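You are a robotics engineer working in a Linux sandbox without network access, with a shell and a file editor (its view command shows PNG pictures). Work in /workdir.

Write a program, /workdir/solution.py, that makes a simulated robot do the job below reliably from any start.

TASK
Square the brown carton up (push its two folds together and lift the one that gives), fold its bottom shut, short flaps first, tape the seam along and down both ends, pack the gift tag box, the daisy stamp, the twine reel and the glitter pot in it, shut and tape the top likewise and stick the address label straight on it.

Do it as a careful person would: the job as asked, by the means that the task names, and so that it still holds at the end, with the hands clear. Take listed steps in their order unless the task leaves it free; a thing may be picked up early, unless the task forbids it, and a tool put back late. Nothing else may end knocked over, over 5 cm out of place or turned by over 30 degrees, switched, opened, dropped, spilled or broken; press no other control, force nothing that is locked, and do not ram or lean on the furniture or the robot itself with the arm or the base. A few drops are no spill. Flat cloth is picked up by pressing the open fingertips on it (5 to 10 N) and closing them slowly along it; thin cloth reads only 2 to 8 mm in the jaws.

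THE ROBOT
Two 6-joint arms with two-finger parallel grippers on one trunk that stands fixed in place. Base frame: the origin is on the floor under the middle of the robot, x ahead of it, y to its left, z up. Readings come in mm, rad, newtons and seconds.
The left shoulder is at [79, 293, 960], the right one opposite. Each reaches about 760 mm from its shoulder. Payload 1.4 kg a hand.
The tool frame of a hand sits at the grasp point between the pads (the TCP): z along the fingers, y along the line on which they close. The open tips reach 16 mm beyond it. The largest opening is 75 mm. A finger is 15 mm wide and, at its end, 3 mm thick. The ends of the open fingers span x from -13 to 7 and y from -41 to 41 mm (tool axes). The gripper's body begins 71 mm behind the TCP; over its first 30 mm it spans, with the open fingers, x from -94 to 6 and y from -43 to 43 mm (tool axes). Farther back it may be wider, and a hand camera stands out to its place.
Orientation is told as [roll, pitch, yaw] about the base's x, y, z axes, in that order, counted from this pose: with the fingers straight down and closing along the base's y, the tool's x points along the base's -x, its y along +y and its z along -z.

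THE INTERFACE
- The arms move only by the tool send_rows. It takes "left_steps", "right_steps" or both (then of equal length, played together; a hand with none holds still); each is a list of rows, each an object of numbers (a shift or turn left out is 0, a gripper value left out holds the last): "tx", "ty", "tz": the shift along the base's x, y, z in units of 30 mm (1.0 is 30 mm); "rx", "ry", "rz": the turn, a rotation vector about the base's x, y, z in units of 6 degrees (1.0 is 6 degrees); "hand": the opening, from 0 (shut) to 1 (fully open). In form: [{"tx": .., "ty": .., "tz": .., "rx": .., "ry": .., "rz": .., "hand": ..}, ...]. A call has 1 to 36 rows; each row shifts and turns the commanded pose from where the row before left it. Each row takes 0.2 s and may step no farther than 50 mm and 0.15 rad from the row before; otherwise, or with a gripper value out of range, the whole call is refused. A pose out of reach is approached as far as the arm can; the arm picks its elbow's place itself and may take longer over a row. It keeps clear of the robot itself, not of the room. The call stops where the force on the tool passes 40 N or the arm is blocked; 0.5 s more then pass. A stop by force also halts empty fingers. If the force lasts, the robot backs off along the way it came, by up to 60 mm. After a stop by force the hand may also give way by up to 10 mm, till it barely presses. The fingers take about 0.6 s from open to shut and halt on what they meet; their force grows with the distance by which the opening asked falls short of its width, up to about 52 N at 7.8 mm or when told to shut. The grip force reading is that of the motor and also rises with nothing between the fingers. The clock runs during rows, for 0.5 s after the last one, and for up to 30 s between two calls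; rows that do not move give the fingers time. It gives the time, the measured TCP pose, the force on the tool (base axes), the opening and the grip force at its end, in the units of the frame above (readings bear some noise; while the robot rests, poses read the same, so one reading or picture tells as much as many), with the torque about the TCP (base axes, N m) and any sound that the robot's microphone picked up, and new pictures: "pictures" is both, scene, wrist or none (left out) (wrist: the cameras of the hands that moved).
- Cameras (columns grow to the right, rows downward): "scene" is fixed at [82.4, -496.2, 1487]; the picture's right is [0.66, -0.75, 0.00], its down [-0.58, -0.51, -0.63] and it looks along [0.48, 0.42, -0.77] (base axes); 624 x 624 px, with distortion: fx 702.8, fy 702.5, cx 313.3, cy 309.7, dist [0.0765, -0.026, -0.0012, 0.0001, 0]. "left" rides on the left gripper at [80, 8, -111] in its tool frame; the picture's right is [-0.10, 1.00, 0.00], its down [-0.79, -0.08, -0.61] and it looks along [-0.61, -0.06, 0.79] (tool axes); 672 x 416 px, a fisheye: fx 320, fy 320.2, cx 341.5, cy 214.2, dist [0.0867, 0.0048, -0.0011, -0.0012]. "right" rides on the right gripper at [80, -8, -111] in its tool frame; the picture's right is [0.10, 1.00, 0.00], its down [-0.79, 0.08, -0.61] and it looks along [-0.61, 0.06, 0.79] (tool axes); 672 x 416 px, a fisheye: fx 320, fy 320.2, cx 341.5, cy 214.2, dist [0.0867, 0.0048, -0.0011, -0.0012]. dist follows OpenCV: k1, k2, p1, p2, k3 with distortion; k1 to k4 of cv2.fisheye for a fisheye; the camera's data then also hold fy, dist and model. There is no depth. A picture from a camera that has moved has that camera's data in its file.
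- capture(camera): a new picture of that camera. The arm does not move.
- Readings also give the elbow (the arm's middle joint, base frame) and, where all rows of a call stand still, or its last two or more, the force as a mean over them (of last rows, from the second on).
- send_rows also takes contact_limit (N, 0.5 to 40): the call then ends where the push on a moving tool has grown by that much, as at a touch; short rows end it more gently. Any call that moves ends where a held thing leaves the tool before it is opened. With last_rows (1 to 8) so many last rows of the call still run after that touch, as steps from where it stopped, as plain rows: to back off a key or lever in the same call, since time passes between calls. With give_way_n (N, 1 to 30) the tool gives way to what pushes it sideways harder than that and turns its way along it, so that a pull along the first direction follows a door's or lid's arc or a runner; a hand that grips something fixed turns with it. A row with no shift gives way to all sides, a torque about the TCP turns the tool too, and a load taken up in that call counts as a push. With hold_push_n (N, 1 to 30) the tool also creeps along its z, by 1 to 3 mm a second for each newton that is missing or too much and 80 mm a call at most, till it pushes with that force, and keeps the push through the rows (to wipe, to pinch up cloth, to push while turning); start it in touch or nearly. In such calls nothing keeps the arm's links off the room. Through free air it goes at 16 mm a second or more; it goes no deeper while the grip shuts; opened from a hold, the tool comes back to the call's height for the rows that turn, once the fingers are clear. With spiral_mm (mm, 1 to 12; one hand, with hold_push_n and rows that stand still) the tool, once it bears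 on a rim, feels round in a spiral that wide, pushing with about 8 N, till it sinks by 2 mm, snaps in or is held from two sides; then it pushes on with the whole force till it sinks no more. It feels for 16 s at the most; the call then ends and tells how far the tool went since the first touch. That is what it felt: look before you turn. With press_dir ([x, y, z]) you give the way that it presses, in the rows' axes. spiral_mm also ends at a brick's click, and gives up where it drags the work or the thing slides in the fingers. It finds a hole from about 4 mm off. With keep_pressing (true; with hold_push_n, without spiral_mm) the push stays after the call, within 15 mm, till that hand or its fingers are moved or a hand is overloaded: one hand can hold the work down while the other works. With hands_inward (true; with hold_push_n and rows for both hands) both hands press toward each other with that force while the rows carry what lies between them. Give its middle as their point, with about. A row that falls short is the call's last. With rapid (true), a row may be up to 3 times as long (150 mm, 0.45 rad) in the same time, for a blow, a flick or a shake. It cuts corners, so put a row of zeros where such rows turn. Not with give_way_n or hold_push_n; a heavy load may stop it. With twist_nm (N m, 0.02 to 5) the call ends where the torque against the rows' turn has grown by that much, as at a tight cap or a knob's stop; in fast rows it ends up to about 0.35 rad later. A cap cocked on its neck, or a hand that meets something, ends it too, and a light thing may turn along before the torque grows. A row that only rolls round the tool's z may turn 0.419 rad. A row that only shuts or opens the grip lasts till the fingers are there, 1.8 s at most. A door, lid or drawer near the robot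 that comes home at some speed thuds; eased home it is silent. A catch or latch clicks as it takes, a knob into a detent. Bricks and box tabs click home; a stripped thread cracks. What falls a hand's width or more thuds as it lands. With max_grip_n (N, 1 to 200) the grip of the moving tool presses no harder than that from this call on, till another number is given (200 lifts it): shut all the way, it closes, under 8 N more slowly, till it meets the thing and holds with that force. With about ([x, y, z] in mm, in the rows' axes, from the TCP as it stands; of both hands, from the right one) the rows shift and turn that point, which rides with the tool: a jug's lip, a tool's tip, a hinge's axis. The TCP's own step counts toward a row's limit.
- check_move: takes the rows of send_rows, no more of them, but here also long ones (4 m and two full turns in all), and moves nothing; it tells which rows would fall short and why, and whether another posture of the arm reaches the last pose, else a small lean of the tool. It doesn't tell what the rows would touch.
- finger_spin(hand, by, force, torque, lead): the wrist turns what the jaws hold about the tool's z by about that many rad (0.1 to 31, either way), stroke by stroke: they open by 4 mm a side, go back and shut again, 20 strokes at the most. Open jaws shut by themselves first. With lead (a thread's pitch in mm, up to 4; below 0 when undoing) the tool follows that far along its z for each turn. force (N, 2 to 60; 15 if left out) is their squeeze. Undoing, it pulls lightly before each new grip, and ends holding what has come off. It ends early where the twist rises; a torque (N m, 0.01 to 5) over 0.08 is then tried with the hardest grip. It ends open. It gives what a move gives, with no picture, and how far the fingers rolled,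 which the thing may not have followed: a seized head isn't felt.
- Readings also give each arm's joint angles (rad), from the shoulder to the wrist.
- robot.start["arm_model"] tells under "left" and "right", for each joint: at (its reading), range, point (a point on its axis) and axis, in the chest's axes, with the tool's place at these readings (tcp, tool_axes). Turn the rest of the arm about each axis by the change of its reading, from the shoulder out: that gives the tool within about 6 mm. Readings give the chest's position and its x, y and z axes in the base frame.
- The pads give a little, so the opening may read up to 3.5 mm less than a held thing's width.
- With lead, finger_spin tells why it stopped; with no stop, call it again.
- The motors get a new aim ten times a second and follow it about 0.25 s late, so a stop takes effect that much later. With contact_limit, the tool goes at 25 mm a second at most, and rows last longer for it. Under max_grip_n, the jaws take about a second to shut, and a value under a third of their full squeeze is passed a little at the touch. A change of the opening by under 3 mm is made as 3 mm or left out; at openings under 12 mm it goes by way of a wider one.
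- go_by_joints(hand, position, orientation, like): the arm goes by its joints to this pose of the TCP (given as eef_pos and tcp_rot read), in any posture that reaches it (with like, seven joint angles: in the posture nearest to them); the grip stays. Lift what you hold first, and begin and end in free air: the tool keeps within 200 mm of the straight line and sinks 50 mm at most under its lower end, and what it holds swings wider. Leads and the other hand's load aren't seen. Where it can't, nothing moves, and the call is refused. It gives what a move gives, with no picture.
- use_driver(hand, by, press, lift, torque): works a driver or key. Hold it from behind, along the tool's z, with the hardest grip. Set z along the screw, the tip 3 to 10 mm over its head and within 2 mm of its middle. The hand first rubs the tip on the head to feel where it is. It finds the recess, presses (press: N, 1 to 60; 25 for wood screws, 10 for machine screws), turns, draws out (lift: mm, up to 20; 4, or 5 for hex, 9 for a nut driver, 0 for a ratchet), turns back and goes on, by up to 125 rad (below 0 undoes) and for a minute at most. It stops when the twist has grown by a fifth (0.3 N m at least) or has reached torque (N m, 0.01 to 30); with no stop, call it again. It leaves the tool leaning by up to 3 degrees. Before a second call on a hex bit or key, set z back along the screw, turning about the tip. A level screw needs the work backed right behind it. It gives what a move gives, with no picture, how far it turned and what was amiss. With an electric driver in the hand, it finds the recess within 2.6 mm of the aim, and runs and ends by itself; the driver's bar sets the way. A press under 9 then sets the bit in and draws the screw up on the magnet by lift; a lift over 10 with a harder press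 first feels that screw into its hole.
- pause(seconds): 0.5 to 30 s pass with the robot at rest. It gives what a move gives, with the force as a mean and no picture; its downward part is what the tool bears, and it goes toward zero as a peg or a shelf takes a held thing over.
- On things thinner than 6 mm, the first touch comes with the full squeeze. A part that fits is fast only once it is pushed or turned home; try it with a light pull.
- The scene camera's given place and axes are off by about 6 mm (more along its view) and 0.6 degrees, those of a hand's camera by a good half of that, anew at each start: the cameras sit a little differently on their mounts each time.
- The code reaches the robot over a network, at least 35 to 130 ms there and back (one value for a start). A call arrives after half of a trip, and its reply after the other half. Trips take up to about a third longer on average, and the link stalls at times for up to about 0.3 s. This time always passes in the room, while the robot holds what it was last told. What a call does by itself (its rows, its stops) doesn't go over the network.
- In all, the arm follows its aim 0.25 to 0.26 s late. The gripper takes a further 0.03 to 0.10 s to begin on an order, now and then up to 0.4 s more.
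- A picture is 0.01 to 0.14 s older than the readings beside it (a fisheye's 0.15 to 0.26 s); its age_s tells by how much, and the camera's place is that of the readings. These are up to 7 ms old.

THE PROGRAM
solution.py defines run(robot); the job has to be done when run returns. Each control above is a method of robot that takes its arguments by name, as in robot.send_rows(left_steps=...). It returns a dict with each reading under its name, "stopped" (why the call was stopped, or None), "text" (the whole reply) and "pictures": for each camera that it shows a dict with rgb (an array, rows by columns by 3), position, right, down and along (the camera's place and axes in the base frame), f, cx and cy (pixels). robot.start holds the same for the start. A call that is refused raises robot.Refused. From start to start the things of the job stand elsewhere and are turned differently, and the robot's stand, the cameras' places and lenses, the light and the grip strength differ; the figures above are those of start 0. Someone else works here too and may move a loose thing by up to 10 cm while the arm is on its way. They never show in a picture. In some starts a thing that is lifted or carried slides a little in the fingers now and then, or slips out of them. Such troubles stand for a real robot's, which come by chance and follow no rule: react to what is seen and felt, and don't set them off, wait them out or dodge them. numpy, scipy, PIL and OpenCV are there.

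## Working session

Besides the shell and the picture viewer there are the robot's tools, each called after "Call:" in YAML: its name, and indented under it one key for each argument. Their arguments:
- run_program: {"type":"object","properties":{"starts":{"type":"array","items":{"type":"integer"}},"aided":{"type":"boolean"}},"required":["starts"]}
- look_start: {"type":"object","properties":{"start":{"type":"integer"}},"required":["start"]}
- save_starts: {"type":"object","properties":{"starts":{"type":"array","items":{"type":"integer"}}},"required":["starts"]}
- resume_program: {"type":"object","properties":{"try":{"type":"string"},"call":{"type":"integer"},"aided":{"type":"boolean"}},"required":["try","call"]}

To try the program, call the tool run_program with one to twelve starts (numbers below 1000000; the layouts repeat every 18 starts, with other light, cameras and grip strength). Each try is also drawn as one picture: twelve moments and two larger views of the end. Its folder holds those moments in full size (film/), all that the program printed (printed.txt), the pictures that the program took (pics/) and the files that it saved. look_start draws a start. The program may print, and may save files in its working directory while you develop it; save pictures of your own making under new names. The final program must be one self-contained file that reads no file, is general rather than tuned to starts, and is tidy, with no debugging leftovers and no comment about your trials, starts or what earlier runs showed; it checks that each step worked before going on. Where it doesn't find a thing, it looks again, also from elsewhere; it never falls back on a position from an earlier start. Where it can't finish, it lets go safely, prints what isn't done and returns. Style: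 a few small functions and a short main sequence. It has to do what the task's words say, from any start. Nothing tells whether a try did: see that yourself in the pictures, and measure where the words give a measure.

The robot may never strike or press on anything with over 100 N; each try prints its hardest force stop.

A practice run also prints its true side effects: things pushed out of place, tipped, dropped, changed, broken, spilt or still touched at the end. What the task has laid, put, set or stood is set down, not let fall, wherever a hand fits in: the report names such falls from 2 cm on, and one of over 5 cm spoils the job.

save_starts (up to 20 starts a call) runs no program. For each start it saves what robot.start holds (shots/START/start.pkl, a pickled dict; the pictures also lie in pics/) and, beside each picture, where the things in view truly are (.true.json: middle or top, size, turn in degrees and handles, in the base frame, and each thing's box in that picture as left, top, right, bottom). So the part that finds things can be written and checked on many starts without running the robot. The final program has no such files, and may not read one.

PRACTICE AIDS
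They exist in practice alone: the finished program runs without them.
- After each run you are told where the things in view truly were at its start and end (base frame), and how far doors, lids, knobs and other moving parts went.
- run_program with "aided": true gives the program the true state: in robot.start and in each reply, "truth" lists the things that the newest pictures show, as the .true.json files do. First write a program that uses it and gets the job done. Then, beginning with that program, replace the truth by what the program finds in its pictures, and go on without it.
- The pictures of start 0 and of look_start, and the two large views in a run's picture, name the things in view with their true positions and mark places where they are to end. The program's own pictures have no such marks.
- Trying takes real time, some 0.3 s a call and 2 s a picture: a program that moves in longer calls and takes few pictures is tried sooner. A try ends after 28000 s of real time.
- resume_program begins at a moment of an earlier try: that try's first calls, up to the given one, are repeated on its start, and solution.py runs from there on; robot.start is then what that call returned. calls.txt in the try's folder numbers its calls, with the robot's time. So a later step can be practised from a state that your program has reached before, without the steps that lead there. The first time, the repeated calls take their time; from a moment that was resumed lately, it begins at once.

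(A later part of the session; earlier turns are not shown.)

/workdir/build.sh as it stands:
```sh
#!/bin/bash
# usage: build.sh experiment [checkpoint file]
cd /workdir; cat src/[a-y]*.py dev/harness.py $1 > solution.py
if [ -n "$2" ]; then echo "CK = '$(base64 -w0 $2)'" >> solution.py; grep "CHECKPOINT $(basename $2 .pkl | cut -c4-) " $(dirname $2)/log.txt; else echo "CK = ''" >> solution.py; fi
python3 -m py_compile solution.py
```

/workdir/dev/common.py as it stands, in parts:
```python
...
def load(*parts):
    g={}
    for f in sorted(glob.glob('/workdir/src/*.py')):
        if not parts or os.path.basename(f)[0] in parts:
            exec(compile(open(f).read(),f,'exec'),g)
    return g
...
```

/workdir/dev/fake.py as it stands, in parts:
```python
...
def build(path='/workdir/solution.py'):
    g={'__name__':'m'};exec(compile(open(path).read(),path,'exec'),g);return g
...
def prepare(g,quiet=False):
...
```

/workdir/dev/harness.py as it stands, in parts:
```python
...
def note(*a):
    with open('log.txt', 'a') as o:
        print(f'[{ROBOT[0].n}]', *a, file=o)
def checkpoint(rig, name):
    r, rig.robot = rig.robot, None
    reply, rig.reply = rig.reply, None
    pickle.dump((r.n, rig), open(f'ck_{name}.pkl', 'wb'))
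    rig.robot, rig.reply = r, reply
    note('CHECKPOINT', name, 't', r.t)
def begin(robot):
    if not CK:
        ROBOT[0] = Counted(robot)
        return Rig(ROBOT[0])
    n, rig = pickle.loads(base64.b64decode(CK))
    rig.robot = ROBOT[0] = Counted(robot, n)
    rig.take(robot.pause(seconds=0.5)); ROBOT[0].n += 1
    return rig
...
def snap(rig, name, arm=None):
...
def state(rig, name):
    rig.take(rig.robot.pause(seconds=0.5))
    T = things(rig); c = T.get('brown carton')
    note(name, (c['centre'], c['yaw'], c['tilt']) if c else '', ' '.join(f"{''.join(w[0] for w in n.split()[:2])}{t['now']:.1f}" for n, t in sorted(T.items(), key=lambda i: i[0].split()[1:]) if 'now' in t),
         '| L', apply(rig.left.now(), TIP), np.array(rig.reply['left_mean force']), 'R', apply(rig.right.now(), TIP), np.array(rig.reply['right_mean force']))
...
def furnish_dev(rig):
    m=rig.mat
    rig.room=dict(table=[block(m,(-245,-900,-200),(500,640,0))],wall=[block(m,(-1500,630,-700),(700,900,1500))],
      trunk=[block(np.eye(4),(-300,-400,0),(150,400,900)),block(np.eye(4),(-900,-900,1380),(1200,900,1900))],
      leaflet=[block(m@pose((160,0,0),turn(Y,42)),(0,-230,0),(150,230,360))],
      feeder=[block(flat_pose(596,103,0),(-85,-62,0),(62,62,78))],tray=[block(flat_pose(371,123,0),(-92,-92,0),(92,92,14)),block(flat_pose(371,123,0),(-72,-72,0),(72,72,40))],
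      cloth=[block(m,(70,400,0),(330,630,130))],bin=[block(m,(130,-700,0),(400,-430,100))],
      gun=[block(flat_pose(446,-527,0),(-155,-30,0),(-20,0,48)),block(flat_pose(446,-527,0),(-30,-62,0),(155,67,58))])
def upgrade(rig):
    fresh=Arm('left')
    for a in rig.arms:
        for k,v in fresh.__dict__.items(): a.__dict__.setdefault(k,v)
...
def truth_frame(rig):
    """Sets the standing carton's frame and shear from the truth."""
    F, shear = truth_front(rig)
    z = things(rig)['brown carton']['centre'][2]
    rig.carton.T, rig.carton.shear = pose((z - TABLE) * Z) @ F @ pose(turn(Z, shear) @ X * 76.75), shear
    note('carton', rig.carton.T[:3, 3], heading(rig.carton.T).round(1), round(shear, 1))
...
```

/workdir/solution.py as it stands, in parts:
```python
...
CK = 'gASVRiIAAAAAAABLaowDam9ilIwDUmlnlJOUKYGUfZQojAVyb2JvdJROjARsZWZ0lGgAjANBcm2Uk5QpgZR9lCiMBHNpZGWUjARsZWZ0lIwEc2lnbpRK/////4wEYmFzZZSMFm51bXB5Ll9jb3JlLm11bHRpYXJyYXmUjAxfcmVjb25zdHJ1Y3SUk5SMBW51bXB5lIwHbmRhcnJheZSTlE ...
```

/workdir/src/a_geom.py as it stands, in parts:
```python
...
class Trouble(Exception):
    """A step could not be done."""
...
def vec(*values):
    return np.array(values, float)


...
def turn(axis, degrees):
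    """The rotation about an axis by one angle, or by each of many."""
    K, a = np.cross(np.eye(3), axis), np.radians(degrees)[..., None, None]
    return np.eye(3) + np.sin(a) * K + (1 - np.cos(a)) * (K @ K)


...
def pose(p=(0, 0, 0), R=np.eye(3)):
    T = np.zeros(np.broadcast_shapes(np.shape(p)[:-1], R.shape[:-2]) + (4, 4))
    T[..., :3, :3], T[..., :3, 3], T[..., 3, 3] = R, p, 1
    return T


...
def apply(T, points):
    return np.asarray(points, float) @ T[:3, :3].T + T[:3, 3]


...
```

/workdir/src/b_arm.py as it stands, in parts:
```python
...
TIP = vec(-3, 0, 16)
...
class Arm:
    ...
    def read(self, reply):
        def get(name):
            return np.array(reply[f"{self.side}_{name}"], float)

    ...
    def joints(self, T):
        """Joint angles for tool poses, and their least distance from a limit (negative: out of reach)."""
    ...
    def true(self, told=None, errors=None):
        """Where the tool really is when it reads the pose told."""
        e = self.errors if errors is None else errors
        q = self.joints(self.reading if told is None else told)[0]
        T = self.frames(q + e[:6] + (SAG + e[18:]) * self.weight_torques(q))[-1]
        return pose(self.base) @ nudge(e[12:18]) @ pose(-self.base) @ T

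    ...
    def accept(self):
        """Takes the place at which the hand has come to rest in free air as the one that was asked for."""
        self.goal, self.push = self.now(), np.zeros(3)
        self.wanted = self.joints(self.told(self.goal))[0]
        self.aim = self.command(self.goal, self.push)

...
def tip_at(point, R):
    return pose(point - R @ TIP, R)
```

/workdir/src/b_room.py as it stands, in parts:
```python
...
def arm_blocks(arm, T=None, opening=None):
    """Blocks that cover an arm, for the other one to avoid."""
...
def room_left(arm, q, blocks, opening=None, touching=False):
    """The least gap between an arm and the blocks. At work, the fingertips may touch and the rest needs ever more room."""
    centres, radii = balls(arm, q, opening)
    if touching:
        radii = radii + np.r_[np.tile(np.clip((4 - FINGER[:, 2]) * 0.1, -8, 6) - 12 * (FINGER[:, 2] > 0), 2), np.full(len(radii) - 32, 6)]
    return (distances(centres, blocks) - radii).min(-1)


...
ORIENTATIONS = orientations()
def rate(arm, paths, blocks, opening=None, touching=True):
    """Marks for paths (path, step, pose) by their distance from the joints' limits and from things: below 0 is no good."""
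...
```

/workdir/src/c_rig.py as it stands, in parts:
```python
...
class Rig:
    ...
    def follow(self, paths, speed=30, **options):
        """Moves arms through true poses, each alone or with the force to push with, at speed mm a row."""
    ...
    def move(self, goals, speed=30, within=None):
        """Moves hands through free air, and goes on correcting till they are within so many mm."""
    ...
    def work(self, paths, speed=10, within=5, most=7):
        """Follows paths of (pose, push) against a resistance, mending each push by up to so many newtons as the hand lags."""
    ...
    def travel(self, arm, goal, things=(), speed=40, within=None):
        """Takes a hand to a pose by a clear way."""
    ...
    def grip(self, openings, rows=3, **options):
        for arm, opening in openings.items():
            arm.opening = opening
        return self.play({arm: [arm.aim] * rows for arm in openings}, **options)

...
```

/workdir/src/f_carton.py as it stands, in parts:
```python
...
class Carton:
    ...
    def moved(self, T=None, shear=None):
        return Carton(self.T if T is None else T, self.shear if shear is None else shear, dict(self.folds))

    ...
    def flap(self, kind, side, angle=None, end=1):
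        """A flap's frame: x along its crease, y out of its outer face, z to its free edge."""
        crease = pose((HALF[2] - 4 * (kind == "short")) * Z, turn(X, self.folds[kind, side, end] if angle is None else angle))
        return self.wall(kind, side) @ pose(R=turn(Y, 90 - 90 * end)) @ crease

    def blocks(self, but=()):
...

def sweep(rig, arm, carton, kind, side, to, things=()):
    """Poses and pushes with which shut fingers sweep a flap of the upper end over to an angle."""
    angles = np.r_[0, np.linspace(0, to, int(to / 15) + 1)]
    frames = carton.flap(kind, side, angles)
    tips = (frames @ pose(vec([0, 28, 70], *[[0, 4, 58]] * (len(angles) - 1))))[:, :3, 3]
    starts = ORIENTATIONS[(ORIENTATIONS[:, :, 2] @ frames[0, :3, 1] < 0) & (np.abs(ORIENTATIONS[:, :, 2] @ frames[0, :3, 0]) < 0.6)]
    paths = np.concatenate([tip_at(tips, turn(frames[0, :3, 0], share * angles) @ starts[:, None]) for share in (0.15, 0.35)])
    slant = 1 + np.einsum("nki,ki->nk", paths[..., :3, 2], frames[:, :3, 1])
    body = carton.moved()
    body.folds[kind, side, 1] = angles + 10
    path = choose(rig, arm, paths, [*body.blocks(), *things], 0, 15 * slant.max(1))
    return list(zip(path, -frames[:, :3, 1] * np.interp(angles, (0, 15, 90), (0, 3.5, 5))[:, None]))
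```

```bash
cd /workdir; cat src/d_mat.py src/e_cal.py; cat runs/041_start16/printed.txt | tail -20; ls runs/041_start16
```

```text
# ---------------------------------------------------------------- the cutting mat as a measuring target

MAT = vec(200, 230)
GRID = 20.0


def hsv(rgb):
    """Hue in degrees, saturation and value from 0 to 1."""
    return cv2.split(cv2.cvtColor(cv2.GaussianBlur(rgb, (3, 3), 0).astype(np.float32) / 255, cv2.COLOR_RGB2HSV))


def green(view):
    h, s, v = hsv(view.rgb)
    return ((h > 115) & (h < 178) & (s > 0.17) & (v > 0.08)).astype(np.float32)


def largest(mask):
    count, labels, stats, _ = cv2.connectedComponentsWithStats(mask.astype(np.uint8))
    return labels == 1 + np.argmax(stats[1:, cv2.CC_STAT_AREA]) if count > 1 else np.zeros(mask.shape, bool)


def grid_marks(view, mat, reach):
    """Where the mat's lines show: points on them, their normals, and the pixels at which they were found."""
    nx, ny = np.round(MAT / GRID - 1, 1)
    xs, ys = GRID * np.arange(-nx, nx + 0.1), GRID * np.arange(-ny, ny + 0.1)
    points = [(x, y + GRID / 2, 0) for x in xs for y in ys[:-1]]
    normals = [X] * len(points)
    points += [(x + GRID / 2, y, 0) for x in xs[:-1] for y in ys]
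    normals += [Y] * (len(points) - len(normals))
    points, normals = np.array(points), np.array(normals)
    across = np.arange(-reach - 3, reach + 3.01, 0.5)
    along = np.cross(Z, normals)[:, None, None] * np.linspace(-6, 6, 9)[:, None]
    patch = apply(mat, points[:, None, None] + normals[:, None, None] * across[:, None, None] + along)
    clear = view.sample(green(view), patch).mean((1, 2)) > 0.97
    light = np.log(view.sample(view.rgb.astype(np.float32).sum(2), patch).mean(2) + 1)
    light = cv2.GaussianBlur(light, (0, 0), 1.2, sigmaY=0.01)
    ridge = light[:, 6:-6] - (light[:, :-12] + light[:, 12:]) / 2
    top = np.clip(ridge.argmax(1), 1, ridge.shape[1] - 2)
    a, b, c = (ridge[np.arange(len(top)), top + k] for k in (-1, 0, 1))
    offset = across[6:-6][top] + 0.25 * (a - c) / np.minimum(a - 2 * b + c, -1e-6)
    found, beside = (view.project(apply(mat, points + normals * (offset[:, None] + k))) for k in (0, GRID))
    good = clear & (b > 0.02) & (b >= a) & (b >= c) & (np.linalg.norm(found - beside, axis=1) > 7)
    return apply(mat, points[good]), normals[good] @ mat[:3, :3].T, found[good]


def line_errors(view, T, points, normals, pixels):
    """Pixel distances of found marks from the lines on which they belong."""
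    at = view.project(points, T)
    tangent = unit(view.project(points + np.cross(Z, normals), T) - at + 1e-9)
    return (pixels - at)[:, 0] * tangent[:, 1] - (pixels - at)[:, 1] * tangent[:, 0]


def lock_on_grid(view, mat, reaches=(7, 4, 3)):
    """Moves the view's camera till the grid fits. Returns the marks that fit."""
    for reach in reaches:
        marks = grid_marks(view, mat, reach)
        if len(marks[0]) < 25:
            return None

        def errors(six):
            return np.r_[line_errors(view, view.T @ nudge(six), *marks), six[:3] / 40, six[3:] * 10]

        fit = least_squares(errors, np.zeros(6), loss="cauchy", f_scale=reach / 6, x_scale=[1, 1, 1, 0.003, 0.003, 0.003])
        view.T = view.T @ nudge(fit.x)
    good = np.abs(fit.fun[:-6]) < 1.0
    return [part[good] for part in marks] if good.sum() >= 25 and good.mean() > 0.7 else None


def find_mat(view):
    """The mat's pose, with x pointing away from the robot. Corrects the view's camera by the grid."""
    xs, ys = np.arange(0, 1100, 2.0), np.arange(-700, 800, 2.0)
    seen = view.rectify(green(view), pose((0, 0, TABLE)), xs, ys) > 0.5
    seen = cv2.morphologyEx(seen.astype(np.uint8), cv2.MORPH_OPEN, np.ones((3, 3)))
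    rows, cols = np.nonzero(seen)
    if len(rows) < 3000:
        return None
    points = np.column_stack([xs[cols], ys[rows]])[::3]
    best = 0, None
    for degrees in np.arange(-70, 70, 0.5):
        R = turn(Z, degrees)[:2, :2]
        score, middle = 0, []
        for values, half in zip((points @ R).T, MAT.astype(int)):
            counts = np.bincount((values + 1500).astype(int), minlength=3000).astype(float)
            rise = np.convolve(counts, np.r_[np.ones(6), -2 * np.ones(6)], "same")
            fall = np.convolve(counts, np.r_[-2 * np.ones(6), np.ones(6)], "same")
            both = rise[:-2 * half] + fall[2 * half:]
            score += both.max()
            middle.append(both.argmax() + half - 1500)
        if score > best[0]:
            best = score, flat_pose(*R @ middle, degrees)
    mat = best[1]
    if not lock_on_grid(view, mat):
        return None
    slip = view.told @ inv(view.T)
    yaw = flat_pose(0, 0, heading(slip), 0)
    moved = np.mean([apply(slip, p) - apply(yaw, p) for p in (mat[:3, 3], view.T[:3, 3])], axis=0)
    back = pose(moved * (1, 1, 0), yaw[:3, :3])
    view.T = back @ view.T
    return back @ mat


def tan(view):
    h, s, v = hsv(view.rgb)
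    return ((h > 15) & (h < 55) & (s > 0.24) & (v > 0.2)).astype(np.float32)


def mat_map(view, mat):
    """The table seen from above, 2 mm a pixel: 1 on the bare mat, -1 off it, 0 where unknown."""
    span = np.arange(-500, 500, 2.0)
    chart = view.rectify(green(view) - tan(view), mat, span, span)
    chart[np.abs(span) > MAT[1]] = -1
    chart[:, np.abs(span) > MAT[0]] = -1
    return chart


def catch_grid(view, mat, doubt):
    """Tries tilts, turns and heights of the camera till the mat's lines fall on one lattice, and shifts that onto the grid."""
    light = np.log(view.rgb.astype(np.float32).sum(2) + 1)
    ridge = cv2.GaussianBlur(light, (0, 0), 0.8) - cv2.GaussianBlur(light, (0, 0), 2.5)
    T = inv(mat) @ view.T
    rows, cols = np.nonzero((ridge > 0.012) & (cv2.erode(green(view), np.ones((11, 11))) > 0))
    if len(rows) < 300:
        return False
    rays = view.rays(np.column_stack([cols, rows])) @ mat[:3, :3]
    rays = rays[-rays[:, 2] > T[2, 3] / 520]
    rays = rays[::len(rays) // 700 + 1].astype(np.float32)
    tilts, best = np.arange(-doubt, doubt + 0.1), (-1,)
    trials = [(turn(Z, yaw), T[2, 3] + lift) for yaw in tilts[::2] for lift in range(-21, 22, 7)]
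    spread = np.float32([R[:2, :2] * height * 2 * np.pi / GRID for R, height in trials])
    for R in (turn(X, a) @ turn(Y, b) for a in tilts for b in tilts):
        d = rays @ R.T.astype(np.float32)
        phase = spread @ (d[:, :2] / -d[:, 2:]).T
        waves = np.cos(phase).sum(2) + 1j * np.sin(phase).sum(2)
        k = np.abs(waves).sum(1).argmax()
        if np.abs(waves[k]).sum() > best[0]:
            best = np.abs(waves[k]).sum(), trials[k][0] @ R, trials[k][1], np.angle(waves[k])
    _, R, height, phase = best
    place = T[:2, 3] + wrap(MAT - phase * GRID / (2 * np.pi) - T[:2, 3], GRID)
    view.T = mat @ pose((*place, height), R @ T[:3, :3])
    return True


def choose_cell(view, mat, chart):
    """Shifts the camera by whole cells to where the mat's outline fits the chart."""
    kind = (green(view) - tan(view))[2::4, 2::4]
    rows, cols = np.nonzero(kind)
    hits = apply(inv(mat), view.at_height(np.column_stack([cols, rows]) * 4 + 2, TABLE))[:, :2]
    shifts = [GRID * vec(i, j) for i in range(-2, 3) for j in range(-2, 3)]
    scores = [ndimage.map_coordinates(chart, ((hits + shift + 500) / 2).T[::-1], order=0) @ kind[rows, cols] for shift in shifts]
    view.T = pose(mat[:3, :2] @ shifts[np.argmax(scores)]) @ view.T


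def lock_hand_view(view, mat, chart):
    """Finds a hand camera's true pose from the mat. Returns the marks that fit, or None."""
    if not catch_grid(view, mat, 8):
        return None
    choose_cell(view, mat, chart)
    marks = lock_on_grid(view, mat, (5, 3, 3))
    return marks if marks and len(marks[0]) > 60 and line_errors(view, view.T, *marks).std() < 0.33 else None


def survey_poses(rig, arm, mount):
    """Hand poses of varied posture from which the camera sees the bare part of the mat."""
    poses = []
    for tilt, swing, roll, height in ((5, 0, 0, 270), (10, 25, 55, 250), (25, -10, 85, 300), (0, -25, 30, 230),
                                      (30, 0, -10, 330), (5, -25, -55, 250), (20, 15, -85, 290), (0, 25, -30, 230)):
        options = []
        for more in range(0, 50, 5):
            for spot in ((60, 0), (60, 100), (60, -100), (0, 0), (0, 130), (0, -130), (-80, 130), (-80, -130)):
                target = apply(rig.mat, (*spot, 0))
                R = turn(Z, arm.bearing(target)) @ turn(Y, -tilt - more) @ turn(X, swing) @ turn(Z, roll) @ DOWN
                look = R @ mount[:3, :3] @ unit(vec(0, -0.3, 1))
                T = pose(target + look * height / max(-look[2], 0.5) * -1 - R @ mount[:3, 3], R)
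                if arm.margin(T) > 0.12 and T[2, 3] > TABLE + 110 and apply(inv(rig.mat), T[:3, 3])[0] < 60 and T[0, 3] > 220:
                    options.append((more + np.hypot(spot[0] - 60, spot[1]) / 8, T))
        if options:
            poses.append(min(options, key=lambda option: option[0])[1])
    return poses


def fit_arm(arm, shots, mat, chart):
    """Fits the arm's errors to its pictures of the mat. Returns how many of them agree with the fit."""
    shots = [(view, reading) for view, reading in shots if lock_hand_view(view, mat, chart)]

    def misses(x):
        offs = [inv(view.T) @ arm.camera(view, reading, x * SPREAD) for view, reading in shots]
        return np.reshape([np.r_[T[:3, 3] / 0.6, rotvec(T[:3, :3]) / 0.002] for T in offs], (-1, 6))

    x = np.zeros(len(SPREAD))
    for loss in ("soft_l1", "linear"):
        x = least_squares(lambda x: np.r_[misses(x).ravel(), x], x, loss=loss, max_nfev=25).x
        note(np.linalg.norm(misses(x), axis=1))
        shots = [shot for shot, miss in zip(shots, misses(x)) if np.linalg.norm(miss) < 7]
    arm.errors = x * SPREAD
    return len(shots)


def calibrate(rig):
    """Measures the scene camera and both arms against the mat."""
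    rig.park(*rig.arms)
    scene = rig.look()
    rig.mat = find_mat(scene)
    if rig.mat is None:
        raise Trouble("the cutting mat was not found")
    rig.scene_camera = scene.T
    chart = mat_map(scene, rig.mat)
    for arm in rig.arms:
        mount = inv(arm.reading) @ rig.look(arm).told
        shots = []
        for T in survey_poses(rig, arm, mount):
            rig.move({arm: T}, speed=45)
            shots.append((rig.look(arm), arm.reading))
        agree = fit_arm(arm, shots, rig.mat, chart)
        note(arm.side, len(shots), agree, np.degrees(arm.errors[:6]), arm.errors[6:9], arm.errors[12:15])
        if agree < 4:
            raise Trouble(f"the {arm.side} arm could not be measured against the mat")
        rig.park(arm)
calls.txt
ck_one.pkl
film
film.png
log.txt
pics
printed.txt
s_00_down.pkl
s_00_down.png
s_01_down.pkl
s_01_down.png
s_02_free.pkl
s_02_free.png
solution.py
trace.txt
```

View /workdir/start0/pics/000_scene.png

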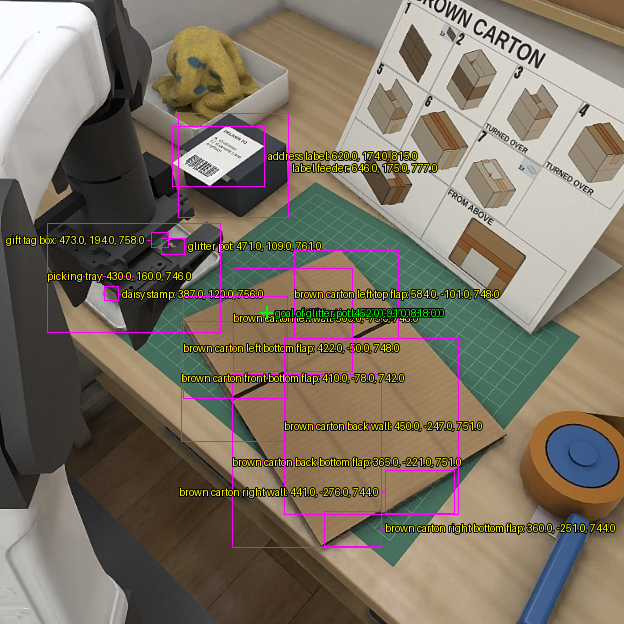

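```bash
cd /workdir; cat runs/041_start16/log.txt | cut -c1-250; python3 - <<'E'
import cv2,numpy as np
a=cv2.imread('runs/041_start16/s_00_down.png');b=cv2.imread('runs/041_start16/s_01_down.png');c=cv2.imread('runs/041_start16/s_02_free.png')
b=cv2.copyMakeBorder(b,0,624-416,0,0,0)
cv2.imwrite('v/a.png',np.hstack([a,c]))
import pickle
d=pickle.load(open('runs/041_start16/s_02_free.pkl','rb'))
for k,v in d['truth'].items(): print(k,{a:b for a,b in v.items() if a not in('name','box')})
E
```

```text
[109] carton [ 351.4 -125.9  866. ] 7.0 -1.7
[109] choose right 10 of 2304 mark 1.6 along [  0.   64.3 -76.6] cam [ 0.  76.6 64.3]
[114] [285.0, -131.0, 866.0] -83.0 90 lw88 r [-1.2  0.8 -0.4] [-0.3  0.7 -0.3] l [ 5.5 -1.  -5.3] [ 1.4 -0.4 -2.3]
[117] [286.0, -131.0, 866.0] -83.0 90 rb16 lw88 r [ 0.2 -0.8 -0.9] [-0.7  4.3 -2. ] l [ 3.8 -1.2 -4.4] [ 3.7 -4.4 -5.6]
[120] [286.0, -131.0, 866.0] -83.0 90 rb30 lw88 r [-1.6  2.1  3.1] [-1.2  4.4 -2.1] l [ 3.8 -0.7 -4.8] [ 3.7 -4.5 -6. ]
[123] [285.0, -131.0, 866.0] -84.0 90 rb46 lw89 r [1.  0.5 2.6] [-1.3  4.5 -1.8] l [ 3.1 -1.2 -4.9] [ 3.6 -4.1 -6.1]
[126] [285.0, -131.0, 866.0] -84.0 90 rb60 lw89 r [ 0.9 -0.2  0.7] [-1.1  4.  -2. ] l [ 3.6 -0.7 -4.4] [ 3.4 -3.4 -6.1]
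[129] [285.0, -131.0, 866.0] -84.0 90 rb72 lw89 r [ 0.7  0.3 -1. ] [-0.7  3.3 -3.4] l [ 2.9 -0.9 -5.3] [ 3.1 -2.5 -6.2]
[132] [285.0, -131.0, 866.0] -84.0 90 rb92 bt2 lw89 r [ 0.7 -0.5  2.3] [-0.3  2.1 -4.2] l [ 1.6 -2.2 -4.4] [ 2.8 -1.4 -6.2]
[135] [285.0, -131.0, 866.0] -84.0 90 rb106 bt2 lw89 r [0.9 0.4 0.4] [-0.   0.9 -4.2] l [ 1.1 -1.9 -4.5] [ 2.4 -0.3 -6.3]
[138] [285.0, -131.0, 866.0] -84.0 90 rb122 bt2 lw89 r [0.2 0.4 0.3] [ 0.2  0.  -3.9] l [ 2.3 -0.6 -4.9] [ 2.1  0.8 -6.4]
[141] [286.0, -131.0, 866.0] -84.0 90 rb138 bt2 lw89 r [-0.6  1.2 -0.2] [ 0.3 -0.7 -3.5] l [ 1.5 -1.8 -5. ] [ 1.9  1.8 -6.4]
[142] down ([286.0, -131.0, 866.0], -84.0, 90) lb0 rb138 bb-0 fb0 rt1 bt2 rw89 bw91 lw89 | L [350.8 -14.8 953.9] [ 2.2 -3.6 11.1] R [ 361.  -189.4  875. ] [-1.7 -0.1  4.2]
[144] down ([286.0, -131.0, 866.0], -84.0, 90) lb0 rb138 bb-0 fb0 rt1 bt2 rw89 bw91 lw89 | L [351.1 -15.2 954. ] [ 1.3 -3.9 10.8] R [ 360.7 -188.7  875. ] [-0.9  0.2  3.2]
[144] CHECKPOINT one t 209.1
[145] [286.0, -131.0, 866.0] -84.0 90 rb103 bt2 lw89 [-0.  -1.5 -1.6]
[146] [286.0, -131.0, 866.0] -84.0 90 rb80 lw89 [-0.9  0.5  0.9]
[147] [286.0, -131.0, 866.0] -84.0 90 rb80 lw89 [-1.2  0.7 -0.2]
[148] free ([286.0, -131.0, 866.0], -84.0, 90) lb0 rb80 bb-0 fb0 lt-1 rt1 lw89 rw89 bw91 | L [349.6 -16.3 953.5] [ 2.4 -0.9  3.4] R [ 362.1 -194.5  957. ] [-4.7  1.8 -2.1]
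brown carton {'centre': [286.0, -131.0, 866.0], 'size': [210.0, 101.0, 4.0], 'yaw': -84.0, 'tilt': 90, 'foot_top_z': [816.0, 917.0]}
gift tag box {'centre': [422.0, 160.0, 758.0], 'size': [70.0, 45.0, 28.0], 'yaw': -90.0, 'tilt': 0, 'foot_top_z': [744.0, 772.0]}
inside {'top': [362.0, -123.0, 911.0], 'size': [198.0, 138.0], 'yaw': -84.0}
daisy stamp {'centre': [338.0, 83.0, 756.0], 'size': [50.0, 36.0, 25.0], 'yaw': -90.0, 'tilt': 0, 'foot_top_z': [744.0, 769.0]}
twine reel {'centre': [338.0, 167.0, 761.0], 'size': [44.0, 44.0, 34.0], 'yaw': -90.0, 'tilt': 0, 'foot_top_z': [744.0, 778.0]}
glitter pot {'centre': [422.0, 75.0, 761.0], 'size': [40.0, 40.0, 34.0], 'yaw': -90.0, 'tilt': 0, 'foot_top_z': [744.0, 778.0]}
address label {'centre': [579.0, 105.0, 815.0], 'size': [76.0, 114.0, 0.0], 'yaw': -90.0, 'tilt': 0, 'foot_top_z': [814.0, 816.0]}
left bottom flap {'centre': [350.0, -18.0, 951.0], 'handles': [[374.0, -15.0, 981.0]], 'moves': 'turns', 'axis': [1.0, 0.1, 0.0], 'pivot': [350.0, -17.0, 913.0], 'now': 0.4, 'shut_open': [90.0, 0.0]}
right bottom flap {'centre': [370.0, -192.0, 920.0], 'handles': [[343.0, -165.0, 925.0]], 'moves': 'turns', 'axis': [-1.0, -0.1, 0.0], 'pivot': [374.0, -230.0, 913.0], 'now': 80.0, 'shut_open': [90.0, 0.0]}
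left wall {'centre': [350.0, -17.0, 866.0], 'moves': 'turns', 'axis': [0.0, 0.0, 1.0], 'pivot': [425.0, -12.0, 866.0], 'now': 89.2, 'shut_open': [90.0, 0.0]}
back bottom flap {'centre': [439.0, -116.0, 955.0], 'handles': [[443.0, -149.0, 985.0]], 'moves': 'turns', 'axis': [0.11, -0.99, 0.0], 'pivot': [438.0, -116.0, 917.0], 'now': -0.4, 'shut_open': [90.0, 0.0]}
right wall {'centre': [374.0, -230.0, 866.0], 'moves': 'turns', 'axis': [0.0, 0.0, 1.0], 'pivot': [299.0, -235.0, 866.0], 'now': 89.2, 'shut_open': [90.0, 0.0]}
front bottom flap {'centre': [286.0, -131.0, 955.0], 'handles': [[282.0, -97.0, 985.0]], 'moves': 'turns', 'axis': [-0.11, 0.99, 0.0], 'pivot': [286.0, -131.0, 917.0], 'now': 0.0, 'shut_open': [90.0, 0.0]}
back wall {'centre': [438.0, -116.0, 866.0], 'moves': 'turns', 'axis': [0.0, 0.0, 1.0], 'pivot': [448.0, -220.0, 866.0], 'now': 90.8, 'shut_open': [90.0, 0.0]}
left top flap {'centre': [350.0, -16.0, 782.0], 'handles': [[350.0, -16.0, 752.0]], 'moves': 'turns', 'axis': [-1.0, -0.1, 0.0], 'pivot': [350.0, -17.0, 820.0], 'now': -1.3, 'shut_open': [90.0, 0.0]}
right top flap {'centre': [374.0, -229.0, 782.0], 'handles': [[374.0, -228.0, 752.0]], 'moves': 'turns', 'axis': [1.0, 0.1, 0.0], 'pivot': [374.0, -230.0, 820.0], 'now': 1.0, 'shut_open': [90.0, 0.0]}
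```

View /workdir/v/a.png

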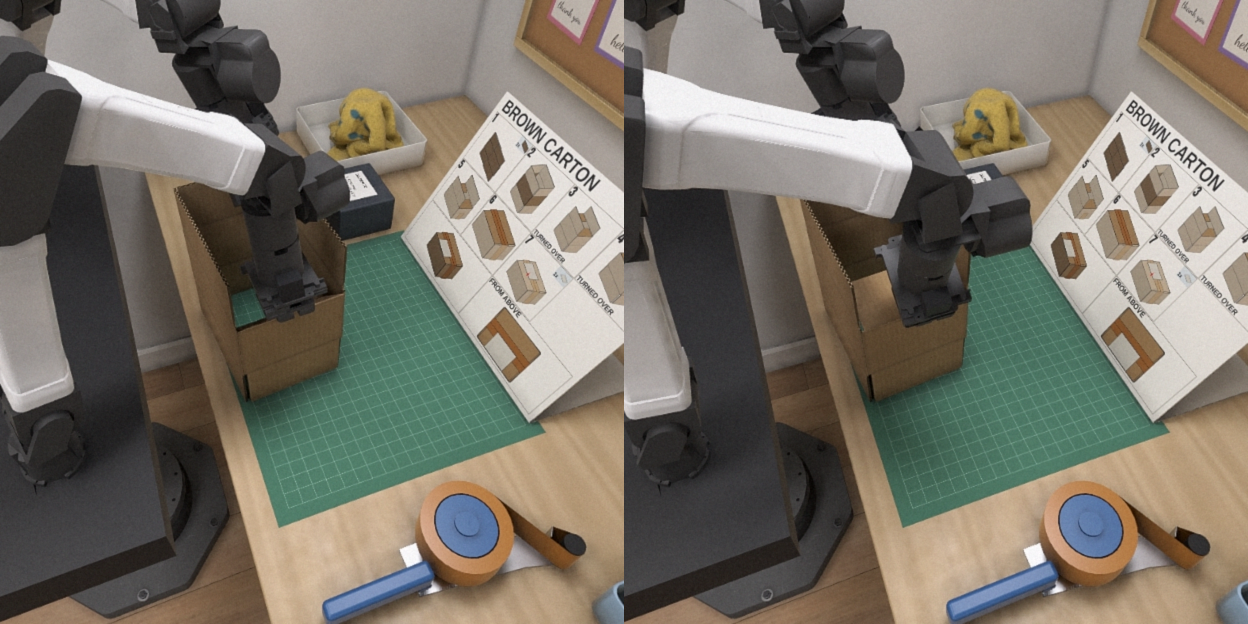

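```bash
cd /workdir; python3 - <<'E'
import re
s=open('src/f_carton.py').read()
i=s.index('def sweep(')
s=s[:i]+'''def best_pair(rig, offers, things, opening):
    """The merit and the paths of the best way for both hands to work at once, out of paths and costs for each."""
    fixed, ranked = [part for group in rig.room.values() for part in group] + list(things), {}
    for arm, (paths, costs) in offers.items():
        marks = rate(arm, paths, fixed, opening)
        order = [k for k in np.argsort(costs - marks) if marks[k] > 0][:150]
        ranked[arm] = paths[order], marks[order], costs[order]
        note("pair", arm.side, (marks > 0).sum(), "of", len(marks), marks.max().round(1))
    (one, (paths, marks, costs)), (two, (others, their_marks, their_costs)) = ranked.items()
    found = -1, None
    for k in np.unique((len(paths) * np.linspace(0, 0.99, 30) ** 2).astype(int)) if len(paths) and len(others) else ():
        gaps = room_left(two, two.joints(others)[0], arm_blocks(one, paths[k], opening), opening).min(1)
        merits = np.where(gaps > 3, 100 + marks[k] + their_marks + np.minimum(gaps, 20) / 4 - costs[k] - their_costs, -1)
        if merits.max() > found[0]:
            found = merits.max(), {one: paths[k], two: others[merits.argmax()]}
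    note("pair merit", found[0], found[1] and [(a.side[0], p[1, :3, 2] * 100, p[-1, :3, 2] * 100, p[1, :3, 0] * 100) for a, p in found[1].items()])
    return found


def sweeps(carton, kind, side, angles, along):
    """Ways for shut fingers to sweep a flap through these angles and to draw back, with their costs."""
    frames = carton.flap(kind, side, angles)
    tips = (frames @ pose(vec([along, 25, 72], *[[along, 4, 62]] * (len(angles) - 2), [along, 30, 62])))[:, :3, 3]
    starts = ORIENTATIONS[(ORIENTATIONS[:, :, 2] @ frames[0, :3, 1] < 0.2) & (ORIENTATIONS[:, 2, 2] < -0.3)]
    paths = np.concatenate([tip_at(tips, turn(frames[0, :3, 0], share * angles) @ starts[:, None]) for share in (0, 0.15, 0.3)])
    return paths, 8 * (1 + np.einsum("nki,ki->nk", paths[..., :3, 2], frames[:, :3, 1]).max(1))


def fold(rig, carton, kind, to):
    """Sweeps two facing flaps over at once, so that the two pushes hold the carton between them."""
    angles = np.r_[0, np.linspace(0, to, int(to / 15) + 1), to * 0.75, to * 0.6, to * 0.5]
    stages = carton.moved()
    stages.folds.update({(kind, side, 1): np.maximum(angles + 10, to * 0.6 * (np.arange(len(angles)) > len(angles) - 4)) for side in (1, -1)})
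    options = []
    for order in (1,) if kind == "short" else (1, -1):
        sides = {rig.left: order, rig.right: -order}
        offers = {arm: sweeps(carton, kind, side, angles, -14 * order * (kind == "long")) for arm, side in sides.items()}
        options.append((*best_pair(rig, offers, stages.blocks(), 0), sides))
    merit, plans, sides = max(options, key=lambda option: option[0])
    if merit < 0:
        raise Trouble(f"the hands cannot get at the {kind} flaps")
    rig.grip({arm: 0 for arm in plans})
    for arm, plan in plans.items():
        rig.travel(arm, plan[0], carton.blocks(), within=2)
    strength = np.interp(angles, (0, 15, 90), (0, 3.5, 4.5))[:, None]
    pushes = {arm: -carton.flap(kind, side, angles)[:, :3, 1] * strength for arm, side in sides.items()}
    rig.work({arm: list(zip(plans[arm], pushes[arm]))[1:-3] for arm in plans})
    snap(rig, "folded")
    state(rig, "held")
    rig.follow({arm: plans[arm][-3:] for arm in plans}, speed=12)
    state(rig, "free")
    for side in (1, -1):
        carton.folds[kind, side, 1] = 0.58 * to
'''
open('src/f_carton.py','w').write(s)
E
cat > dev/e3.py <<'E'

def run(robot):
    rig=begin(robot); upgrade(rig); furnish_dev(rig)
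    L,R=rig.arms
    carton=rig.carton
    L.accept();R.accept()
    rig.grip({L:0.5}); rig.move({L:L.goal@pose(-55*Z)},speed=15)
    truth_frame(rig)
    fold(rig,carton,'short',150)
    checkpoint(rig,'shorts')
    truth_frame(rig)
    fold(rig,carton,'long',92)
    snap(rig,'longs')
    checkpoint(rig,'longs')
E
./build.sh dev/e3.py runs/040_start16/ck_square.pkl; cd dev; python3 fake.py
```

```text
[106] CHECKPOINT square t 168.2
pair left 13 of 4608 3.7
pair right 36 of 4608 4.0
pair merit -1 None
TROUBLE the hands cannot get at the short flaps
robot time 2.9000000000000004 cpu 1.7973461151123047 bad 0
```

```bash
cd /workdir; cat > dev/t23.py <<'E'
from fake import *
g=build();prepare(g,True);globals().update({k:v for k,v in g.items() if k[0]!='_'})
n,rig=pickle.loads(base64.b64decode(CK));upgrade(rig);furnish_dev(rig);g['note']=print
carton=rig.carton
for to,rad in((140,62),(145,48),(150,40)):
  angles=np.linspace(0,to,6)
  stages=carton.moved();stages.folds.update({('short',s,1):angles+6 for s in(1,-1)})
  offers={}
  for arm,side in((rig.left,1),(rig.right,-1)):
    frames=carton.flap('short',side,angles);P=[];C=[]
    ends=ORIENTATIONS[ORIENTATIONS[:,2,2]<-0.85]
    for along in(-40,-20,0,20,40):
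      tips=(frames@pose((along,4,rad)))[:,:3,3]
      for lean in(20,35,50):
        P.append(tip_at(tips,turn(frames[0,:3,0],-lean*(1-angles/to))@ends[:,None]));C.append(np.full(len(ends),abs(along)/20))
    offers[arm]=np.concatenate(P),np.concatenate(C)
  t=time.time();m,pl=best_pair(rig,offers,stages.blocks(),0);print(to,rad,time.time()-t,pl and [apply(p[-1],TIP)-carton.T[:3,3] for p in pl.values()])
E
cd dev; python3 t23.py
```

```text
pair left 176 of 9720 5.0
pair right 227 of 9720 5.8
pair merit 104.5097221506754 [('l', array([  5.3, -86.2, -50.4]), array([  5.9, -33.7, -94. ]), array([-25.4,  47.6, -84.2])), ('r', array([ 43.9,  74.7, -49.9]), array([ 43.3,  25. , -86.6]), array([-58.9, -18. , -78.8]))]
140 62 2.0804812908172607 [array([-6.1, 63.7,  2.1]), array([ 26.1, -63.9,   2.1])]
pair left 141 of 9720 4.4
pair right 147 of 9720 4.6
pair merit 108.27484198232555 [('l', array([  4.8, -60.8, -79.2]), array([  5.4, -16.5, -98.5]), array([  0.2,  79.3, -60.9])), ('r', array([  5.7,  43. , -90.1]), array([  5.4,  16.5, -98.5]), array([-99.8,   2. ,  -5.4]))]
145 48 2.169358968734741 [array([-6. , 75.8, 10. ]), array([-34. , -75.3,  10. ])]
pair left 91 of 9720 3.2
pair right 111 of 9720 4.2
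pair merit 107.23291703524623 [('l', array([ 16.6, -63.3, -75.6]), array([ 17.4,   0. , -98.5]), array([-98.6, -10.9, -12.5])), ('r', array([ 17.9,  46.2, -86.9]), array([ 17.4,   0. , -98.5]), array([-95.1,  30.9,  -3.2]))]
150 40 2.1416170597076416 [array([-25.9,  83.4,  14.4]), array([-14.1, -82.9,  14.4])]
```

```bash
cd /workdir; python3 - <<'E'
s=open('src/f_carton.py').read()
i=s.index('def sweeps(')
s=s[:i]+'''def sweeps(carton, kind, side, angles, radius):
    """Ways for shut fingers to come to a flap, to sweep it through these angles and to draw back, with their costs."""
    frames, paths, costs = carton.flap(kind, side, angles), [], []
    ends = ORIENTATIONS[ORIENTATIONS[:, 2, 2] < (-0.85 if kind == "short" else -0.6)]
    for along, lean in itertools.product((-34, -17, 0, 17, 34), (20, 35, 50) if kind == "short" else (0, 25)):
        tips = (frames @ pose(vec([along, 25, radius + 15], *[[along, 4, radius]] * (len(angles) - 2), [along, 25, radius])))[:, :3, 3]
        paths.append(tip_at(tips, turn(frames[0, :3, 0], -lean * (1 - angles / angles.max())) @ ends[:, None]))
        costs.append(np.full(len(ends), abs(along) / 12))
    return np.concatenate(paths), np.concatenate(costs)


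def fold(rig, carton, kind, to):
    """Sweeps two facing flaps over at once, so that the two pushes hold the carton between them."""
    angles, radius = np.r_[0, np.linspace(0, to, int(to / 16) + 1), to * 0.75, to * 0.55], 50 if kind == "short" else 60
    stages = carton.moved()
    stages.folds.update({(kind, side, 1): angles + 6 for side in (1, -1)})
    offers = {(arm, side): sweeps(carton, kind, side, angles, radius) for arm in rig.arms for side in (1, -1) if kind == "long" or side != arm.sign}
    options = [(*best_pair(rig, {arm: offers[arm, side] for arm, side in sides.items()}, stages.blocks(), 0), sides)
               for sides in ({rig.left: order, rig.right: -order} for order in ((1,) if kind == "short" else (1, -1)))]
    merit, plans, sides = max(options, key=lambda option: option[0])
    if merit < 0:
        raise Trouble(f"the hands cannot get at the {kind} flaps")
    rig.grip({arm: 0 for arm in plans})
    for arm, plan in plans.items():
        rig.travel(arm, plan[0], carton.blocks(), within=2)
    strength = np.interp(angles, (0, 15, 90), (0, 200, 260))[:, None] / radius
    pushes = {arm: -carton.flap(kind, side, angles)[:, :3, 1] * strength for arm, side in sides.items()}
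    rig.work({arm: list(zip(plans[arm], pushes[arm]))[1:-2] for arm in plans})
    snap(rig, "folded")
    state(rig, "held")
    rig.follow({arm: plans[arm][-2:] for arm in plans}, speed=12)
    state(rig, "free")
    for side in (1, -1):
        carton.folds[kind, side, 1] = 0.58 * to
'''
open('src/f_carton.py','w').write(s)
E
./build.sh dev/e3.py runs/040_start16/ck_square.pkl; cd dev; python3 fake.py
```

```text
[106] CHECKPOINT square t 168.2
pair left 101 of 9720 3.6
pair right 86 of 9720 3.6
pair merit 100.72534535203732 [('l', array([  4.7, -70. , -71.2]), array([  5. , -42.6, -90.3]), array([  0.1,  71.3, -70.1])), ('r', array([  0.7,  57.4, -81.9]), array([  0.3,  27.1, -96.2]), array([-96.6,  21.4,  14.2]))]
pair left 25 of 14880 1.3
pair right 3684 of 14880 7.2
pair merit 110.01231901418595 [('l', array([ -9.7, -75.8, -64.6]), array([  6. , -74.9, -65.9]), array([-87.1, -24.9,  42.3])), ('r', array([ 81.9,   1.7, -57.4]), array([ 65.9,   0.8, -75.2]), array([-50. ,  51.3, -69.8]))]
pair left 2101 of 14880 7.3
pair right 124 of 14880 1.5
pair merit 111.8521208985501 [('l', array([ 75.9, -23.3, -60.8]), array([ 59.4, -24.2, -76.8]), array([44.9, 86.3, 23. ])), ('r', array([  0. ,  50. , -86.6]), array([  0. ,  50. , -86.6]), array([-86.6, -43.3, -25. ]))]
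OUT OF REACH right -0.13868368451922675 [ 458.4 -143.9 1006.1] [ 0.2  0.9 -1.   1.7  0.5 -0.3]
OUT OF REACH right -0.026554627212516113 [ 450.  -141.4 1004. ] [ 0.2  0.7 -0.8  1.6  0.5 -0.3]
robot time 59.100000000000016 cpu 10.277546644210815 bad 2
```

```bash
cd /workdir/dev; cat t20.py; python3 t20.py; python3 - <<'E'
from common import *
import glob,json
for s in range(18):
    t=json.load(open(glob.glob(f'/workdir/shots/{s}/**/*scene*.true.json',recursive=True)[0]))
    t=t if isinstance(t,list) else t.get('things',t)
    d={x['name']:x for x in t}
    print(s,{k.split()[-1]:(d[k]['centre'][:2],d[k]['yaw']) for k in('brown carton','picking tray','address label','blue tape gun') if k in d})
E
```

```text
from common import *
g=load('a');globals().update(g)
mats=pickle.load(open('mats.pkl','rb'));print(type(mats), type(mats[0]))
for s in range(18):
    m=mats[s]; m=m if isinstance(m,np.ndarray) else m[0]
    T=truth(s);f=lambda n:(apply(inv(m),T[n]['centre'])[:2].round(0).astype(int).tolist(),int(wrap(T[n]['yaw']+90-heading(m)))) if n in T else None
    print(s,'h',int(heading(m)),'L',apply(inv(m),(60,300,0))[:2].astype(int),'R',apply(inv(m),(60,-300,0))[:2].astype(int),'C',f('brown carton'),'tray',f('picking tray'),'lab',f('address label'))
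<class 'dict'> <class 'tuple'>
0 h 0 L [-470  458] R [-470 -141] C None tray ([-101, 319], -1) lab ([89, 333], 2)
1 h 0 L [-369  451] R [-370 -148] C ([-52, 39], -7) tray ([-99, 326], 0) lab ([75, 296], -4)
2 h 0 L [-378  391] R [-376 -208] C ([-53, 65], 2) tray ([-98, 301], 11) lab ([73, 279], 0)
3 h 0 L [-484  444] R [-483 -155] C ([-49, 71], -7) tray ([-95, 310], 3) lab ([70, 298], 1)
4 h 0 L [-542  494] R [-535 -105] C None tray ([-109, 327], -16) lab ([81, 306], 8)
5 h 44 L [-330  417] R [-752   -8] C ([-73, 59], -13) tray ([-108, 328], -10) lab ([77, 302], -3)
6 h 0 L [-398  440] R [-403 -159] C ([-55, 56], 8) tray ([-79, 313], 0) lab ([97, 308], -1)
7 h 0 L [-487  490] R [-483 -109] C None tray ([-117, 323], -4) lab ([60, 289], 5)
8 h 0 L [-419  497] R [-422 -102] C ([-72, 59], 0) tray ([-90, 314], 0) lab ([77, 298], -3)
9 h 0 L [-405  442] R [-403 -157] C ([-25, 59], -20) tray ([-85, 319], 0) lab ([93, 308], -13)
10 h 0 L [-320  455] R [-319 -144] C ([-74, 75], 3) tray ([-79, 321], -4) lab ([93, 324], -13)
11 h 0 L [-519  453] R [-518 -146] C ([-61, 73], 4) tray ([-85, 320], 6) lab ([84, 316], -3)
12 h 0 L [-391  395] R [-386 -204] C ([-69, 77], -19) tray ([-115, 324], -6) lab ([72, 316], 5)
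13 h 45 L [-270  453] R [-700   35] C ([-65, 98], 6) tray ([-81, 359], -18) lab ([98, 355], -9)
14 h 44 L [-331  422] R [-754   -3] C ([-60, 64], 0) tray ([-107, 329], 0) lab ([93, 309], 0)
15 h 0 L [-522  492] R [-519 -107] C ([-51, 42], 8) tray ([-101, 319], 0) lab ([76, 283], -4)
16 h 0 L [-412  495] R [-413 -104] C ([-49, 55], 0) tray ([-93, 320], 0) lab ([106, 300], 0)
17 h 0 L [-422  489] R [-430 -110] C ([-63, 45], 0) tray ([-105, 311], 0) lab ([94, 288], 0)
0 {'tray': ([430.0, 160.0], -92.0), 'label': ([620.0, 174.0], -88.0)}
1 {'carton': ([378.0, -112.0], -97.0), 'tray': ([330.0, 175.0], -90.0), 'label': ([505.0, 145.0], -94.0)}
2 {'carton': ([384.0, -28.0], -88.0), 'tray': ([340.0, 208.0], -79.0), 'label': ([511.0, 186.0], -90.0)}
3 {'carton': ([495.0, -74.0], -98.0), 'tray': ([449.0, 165.0], -87.0), 'label': ([614.0, 152.0], -89.0)}
4 {'tray': ([491.0, 127.0], -107.0), 'label': ([681.0, 104.0], -82.0)}
5 {'carton': ([495.0, 227.0], -59.0), 'tray': ([281.0, 393.0], -56.0), 'label': ([430.0, 505.0], -49.0)}
6 {'carton': ([406.0, -82.0], -81.0), 'tray': ([380.0, 175.0], -90.0), 'label': ([556.0, 171.0], -91.0)}
7 {'tray': ([429.0, 130.0], -95.0), 'label': ([606.0, 95.0], -85.0)}
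8 {'carton': ([410.0, -136.0], -90.0), 'tray': ([390.0, 119.0], -90.0), 'label': ([558.0, 104.0], -93.0)}
9 {'carton': ([439.0, -85.0], -111.0), 'tray': ([380.0, 175.0], -90.0), 'label': ([558.0, 164.0], -104.0)}
10 {'carton': ([306.0, -81.0], -87.0), 'tray': ([301.0, 165.0], -95.0), 'label': ([473.0, 168.0], -104.0)}
11 {'carton': ([518.0, -81.0], -86.0), 'tray': ([494.0, 166.0], -84.0), 'label': ([663.0, 162.0], -94.0)}
12 {'carton': ([379.0, -21.0], -110.0), 'tray': ([335.0, 227.0], -97.0), 'label': ([522.0, 217.0], -85.0)}
13 {'carton': ([458.0, 199.0], -38.0), 'tray': ([260.0, 370.0], -63.0), 'label': ([387.0, 496.0], -54.0)}
14 {'carton': ([506.0, 237.0], -45.0), 'tray': ([286.0, 392.0], -45.0), 'label': ([441.0, 519.0], -45.0)}
15 {'carton': ([529.0, -152.0], -82.0), 'tray': ([480.0, 125.0], -90.0), 'label': ([657.0, 88.0], -95.0)}
16 {'carton': ([425.0, -140.0], -90.0), 'tray': ([380.0, 125.0], -90.0), 'label': ([579.0, 105.0], -90.0)}
17 {'carton': ([425.0, -140.0], -90.0), 'tray': ([380.0, 125.0], -90.0), 'label': ([579.0, 105.0], -90.0)}
```

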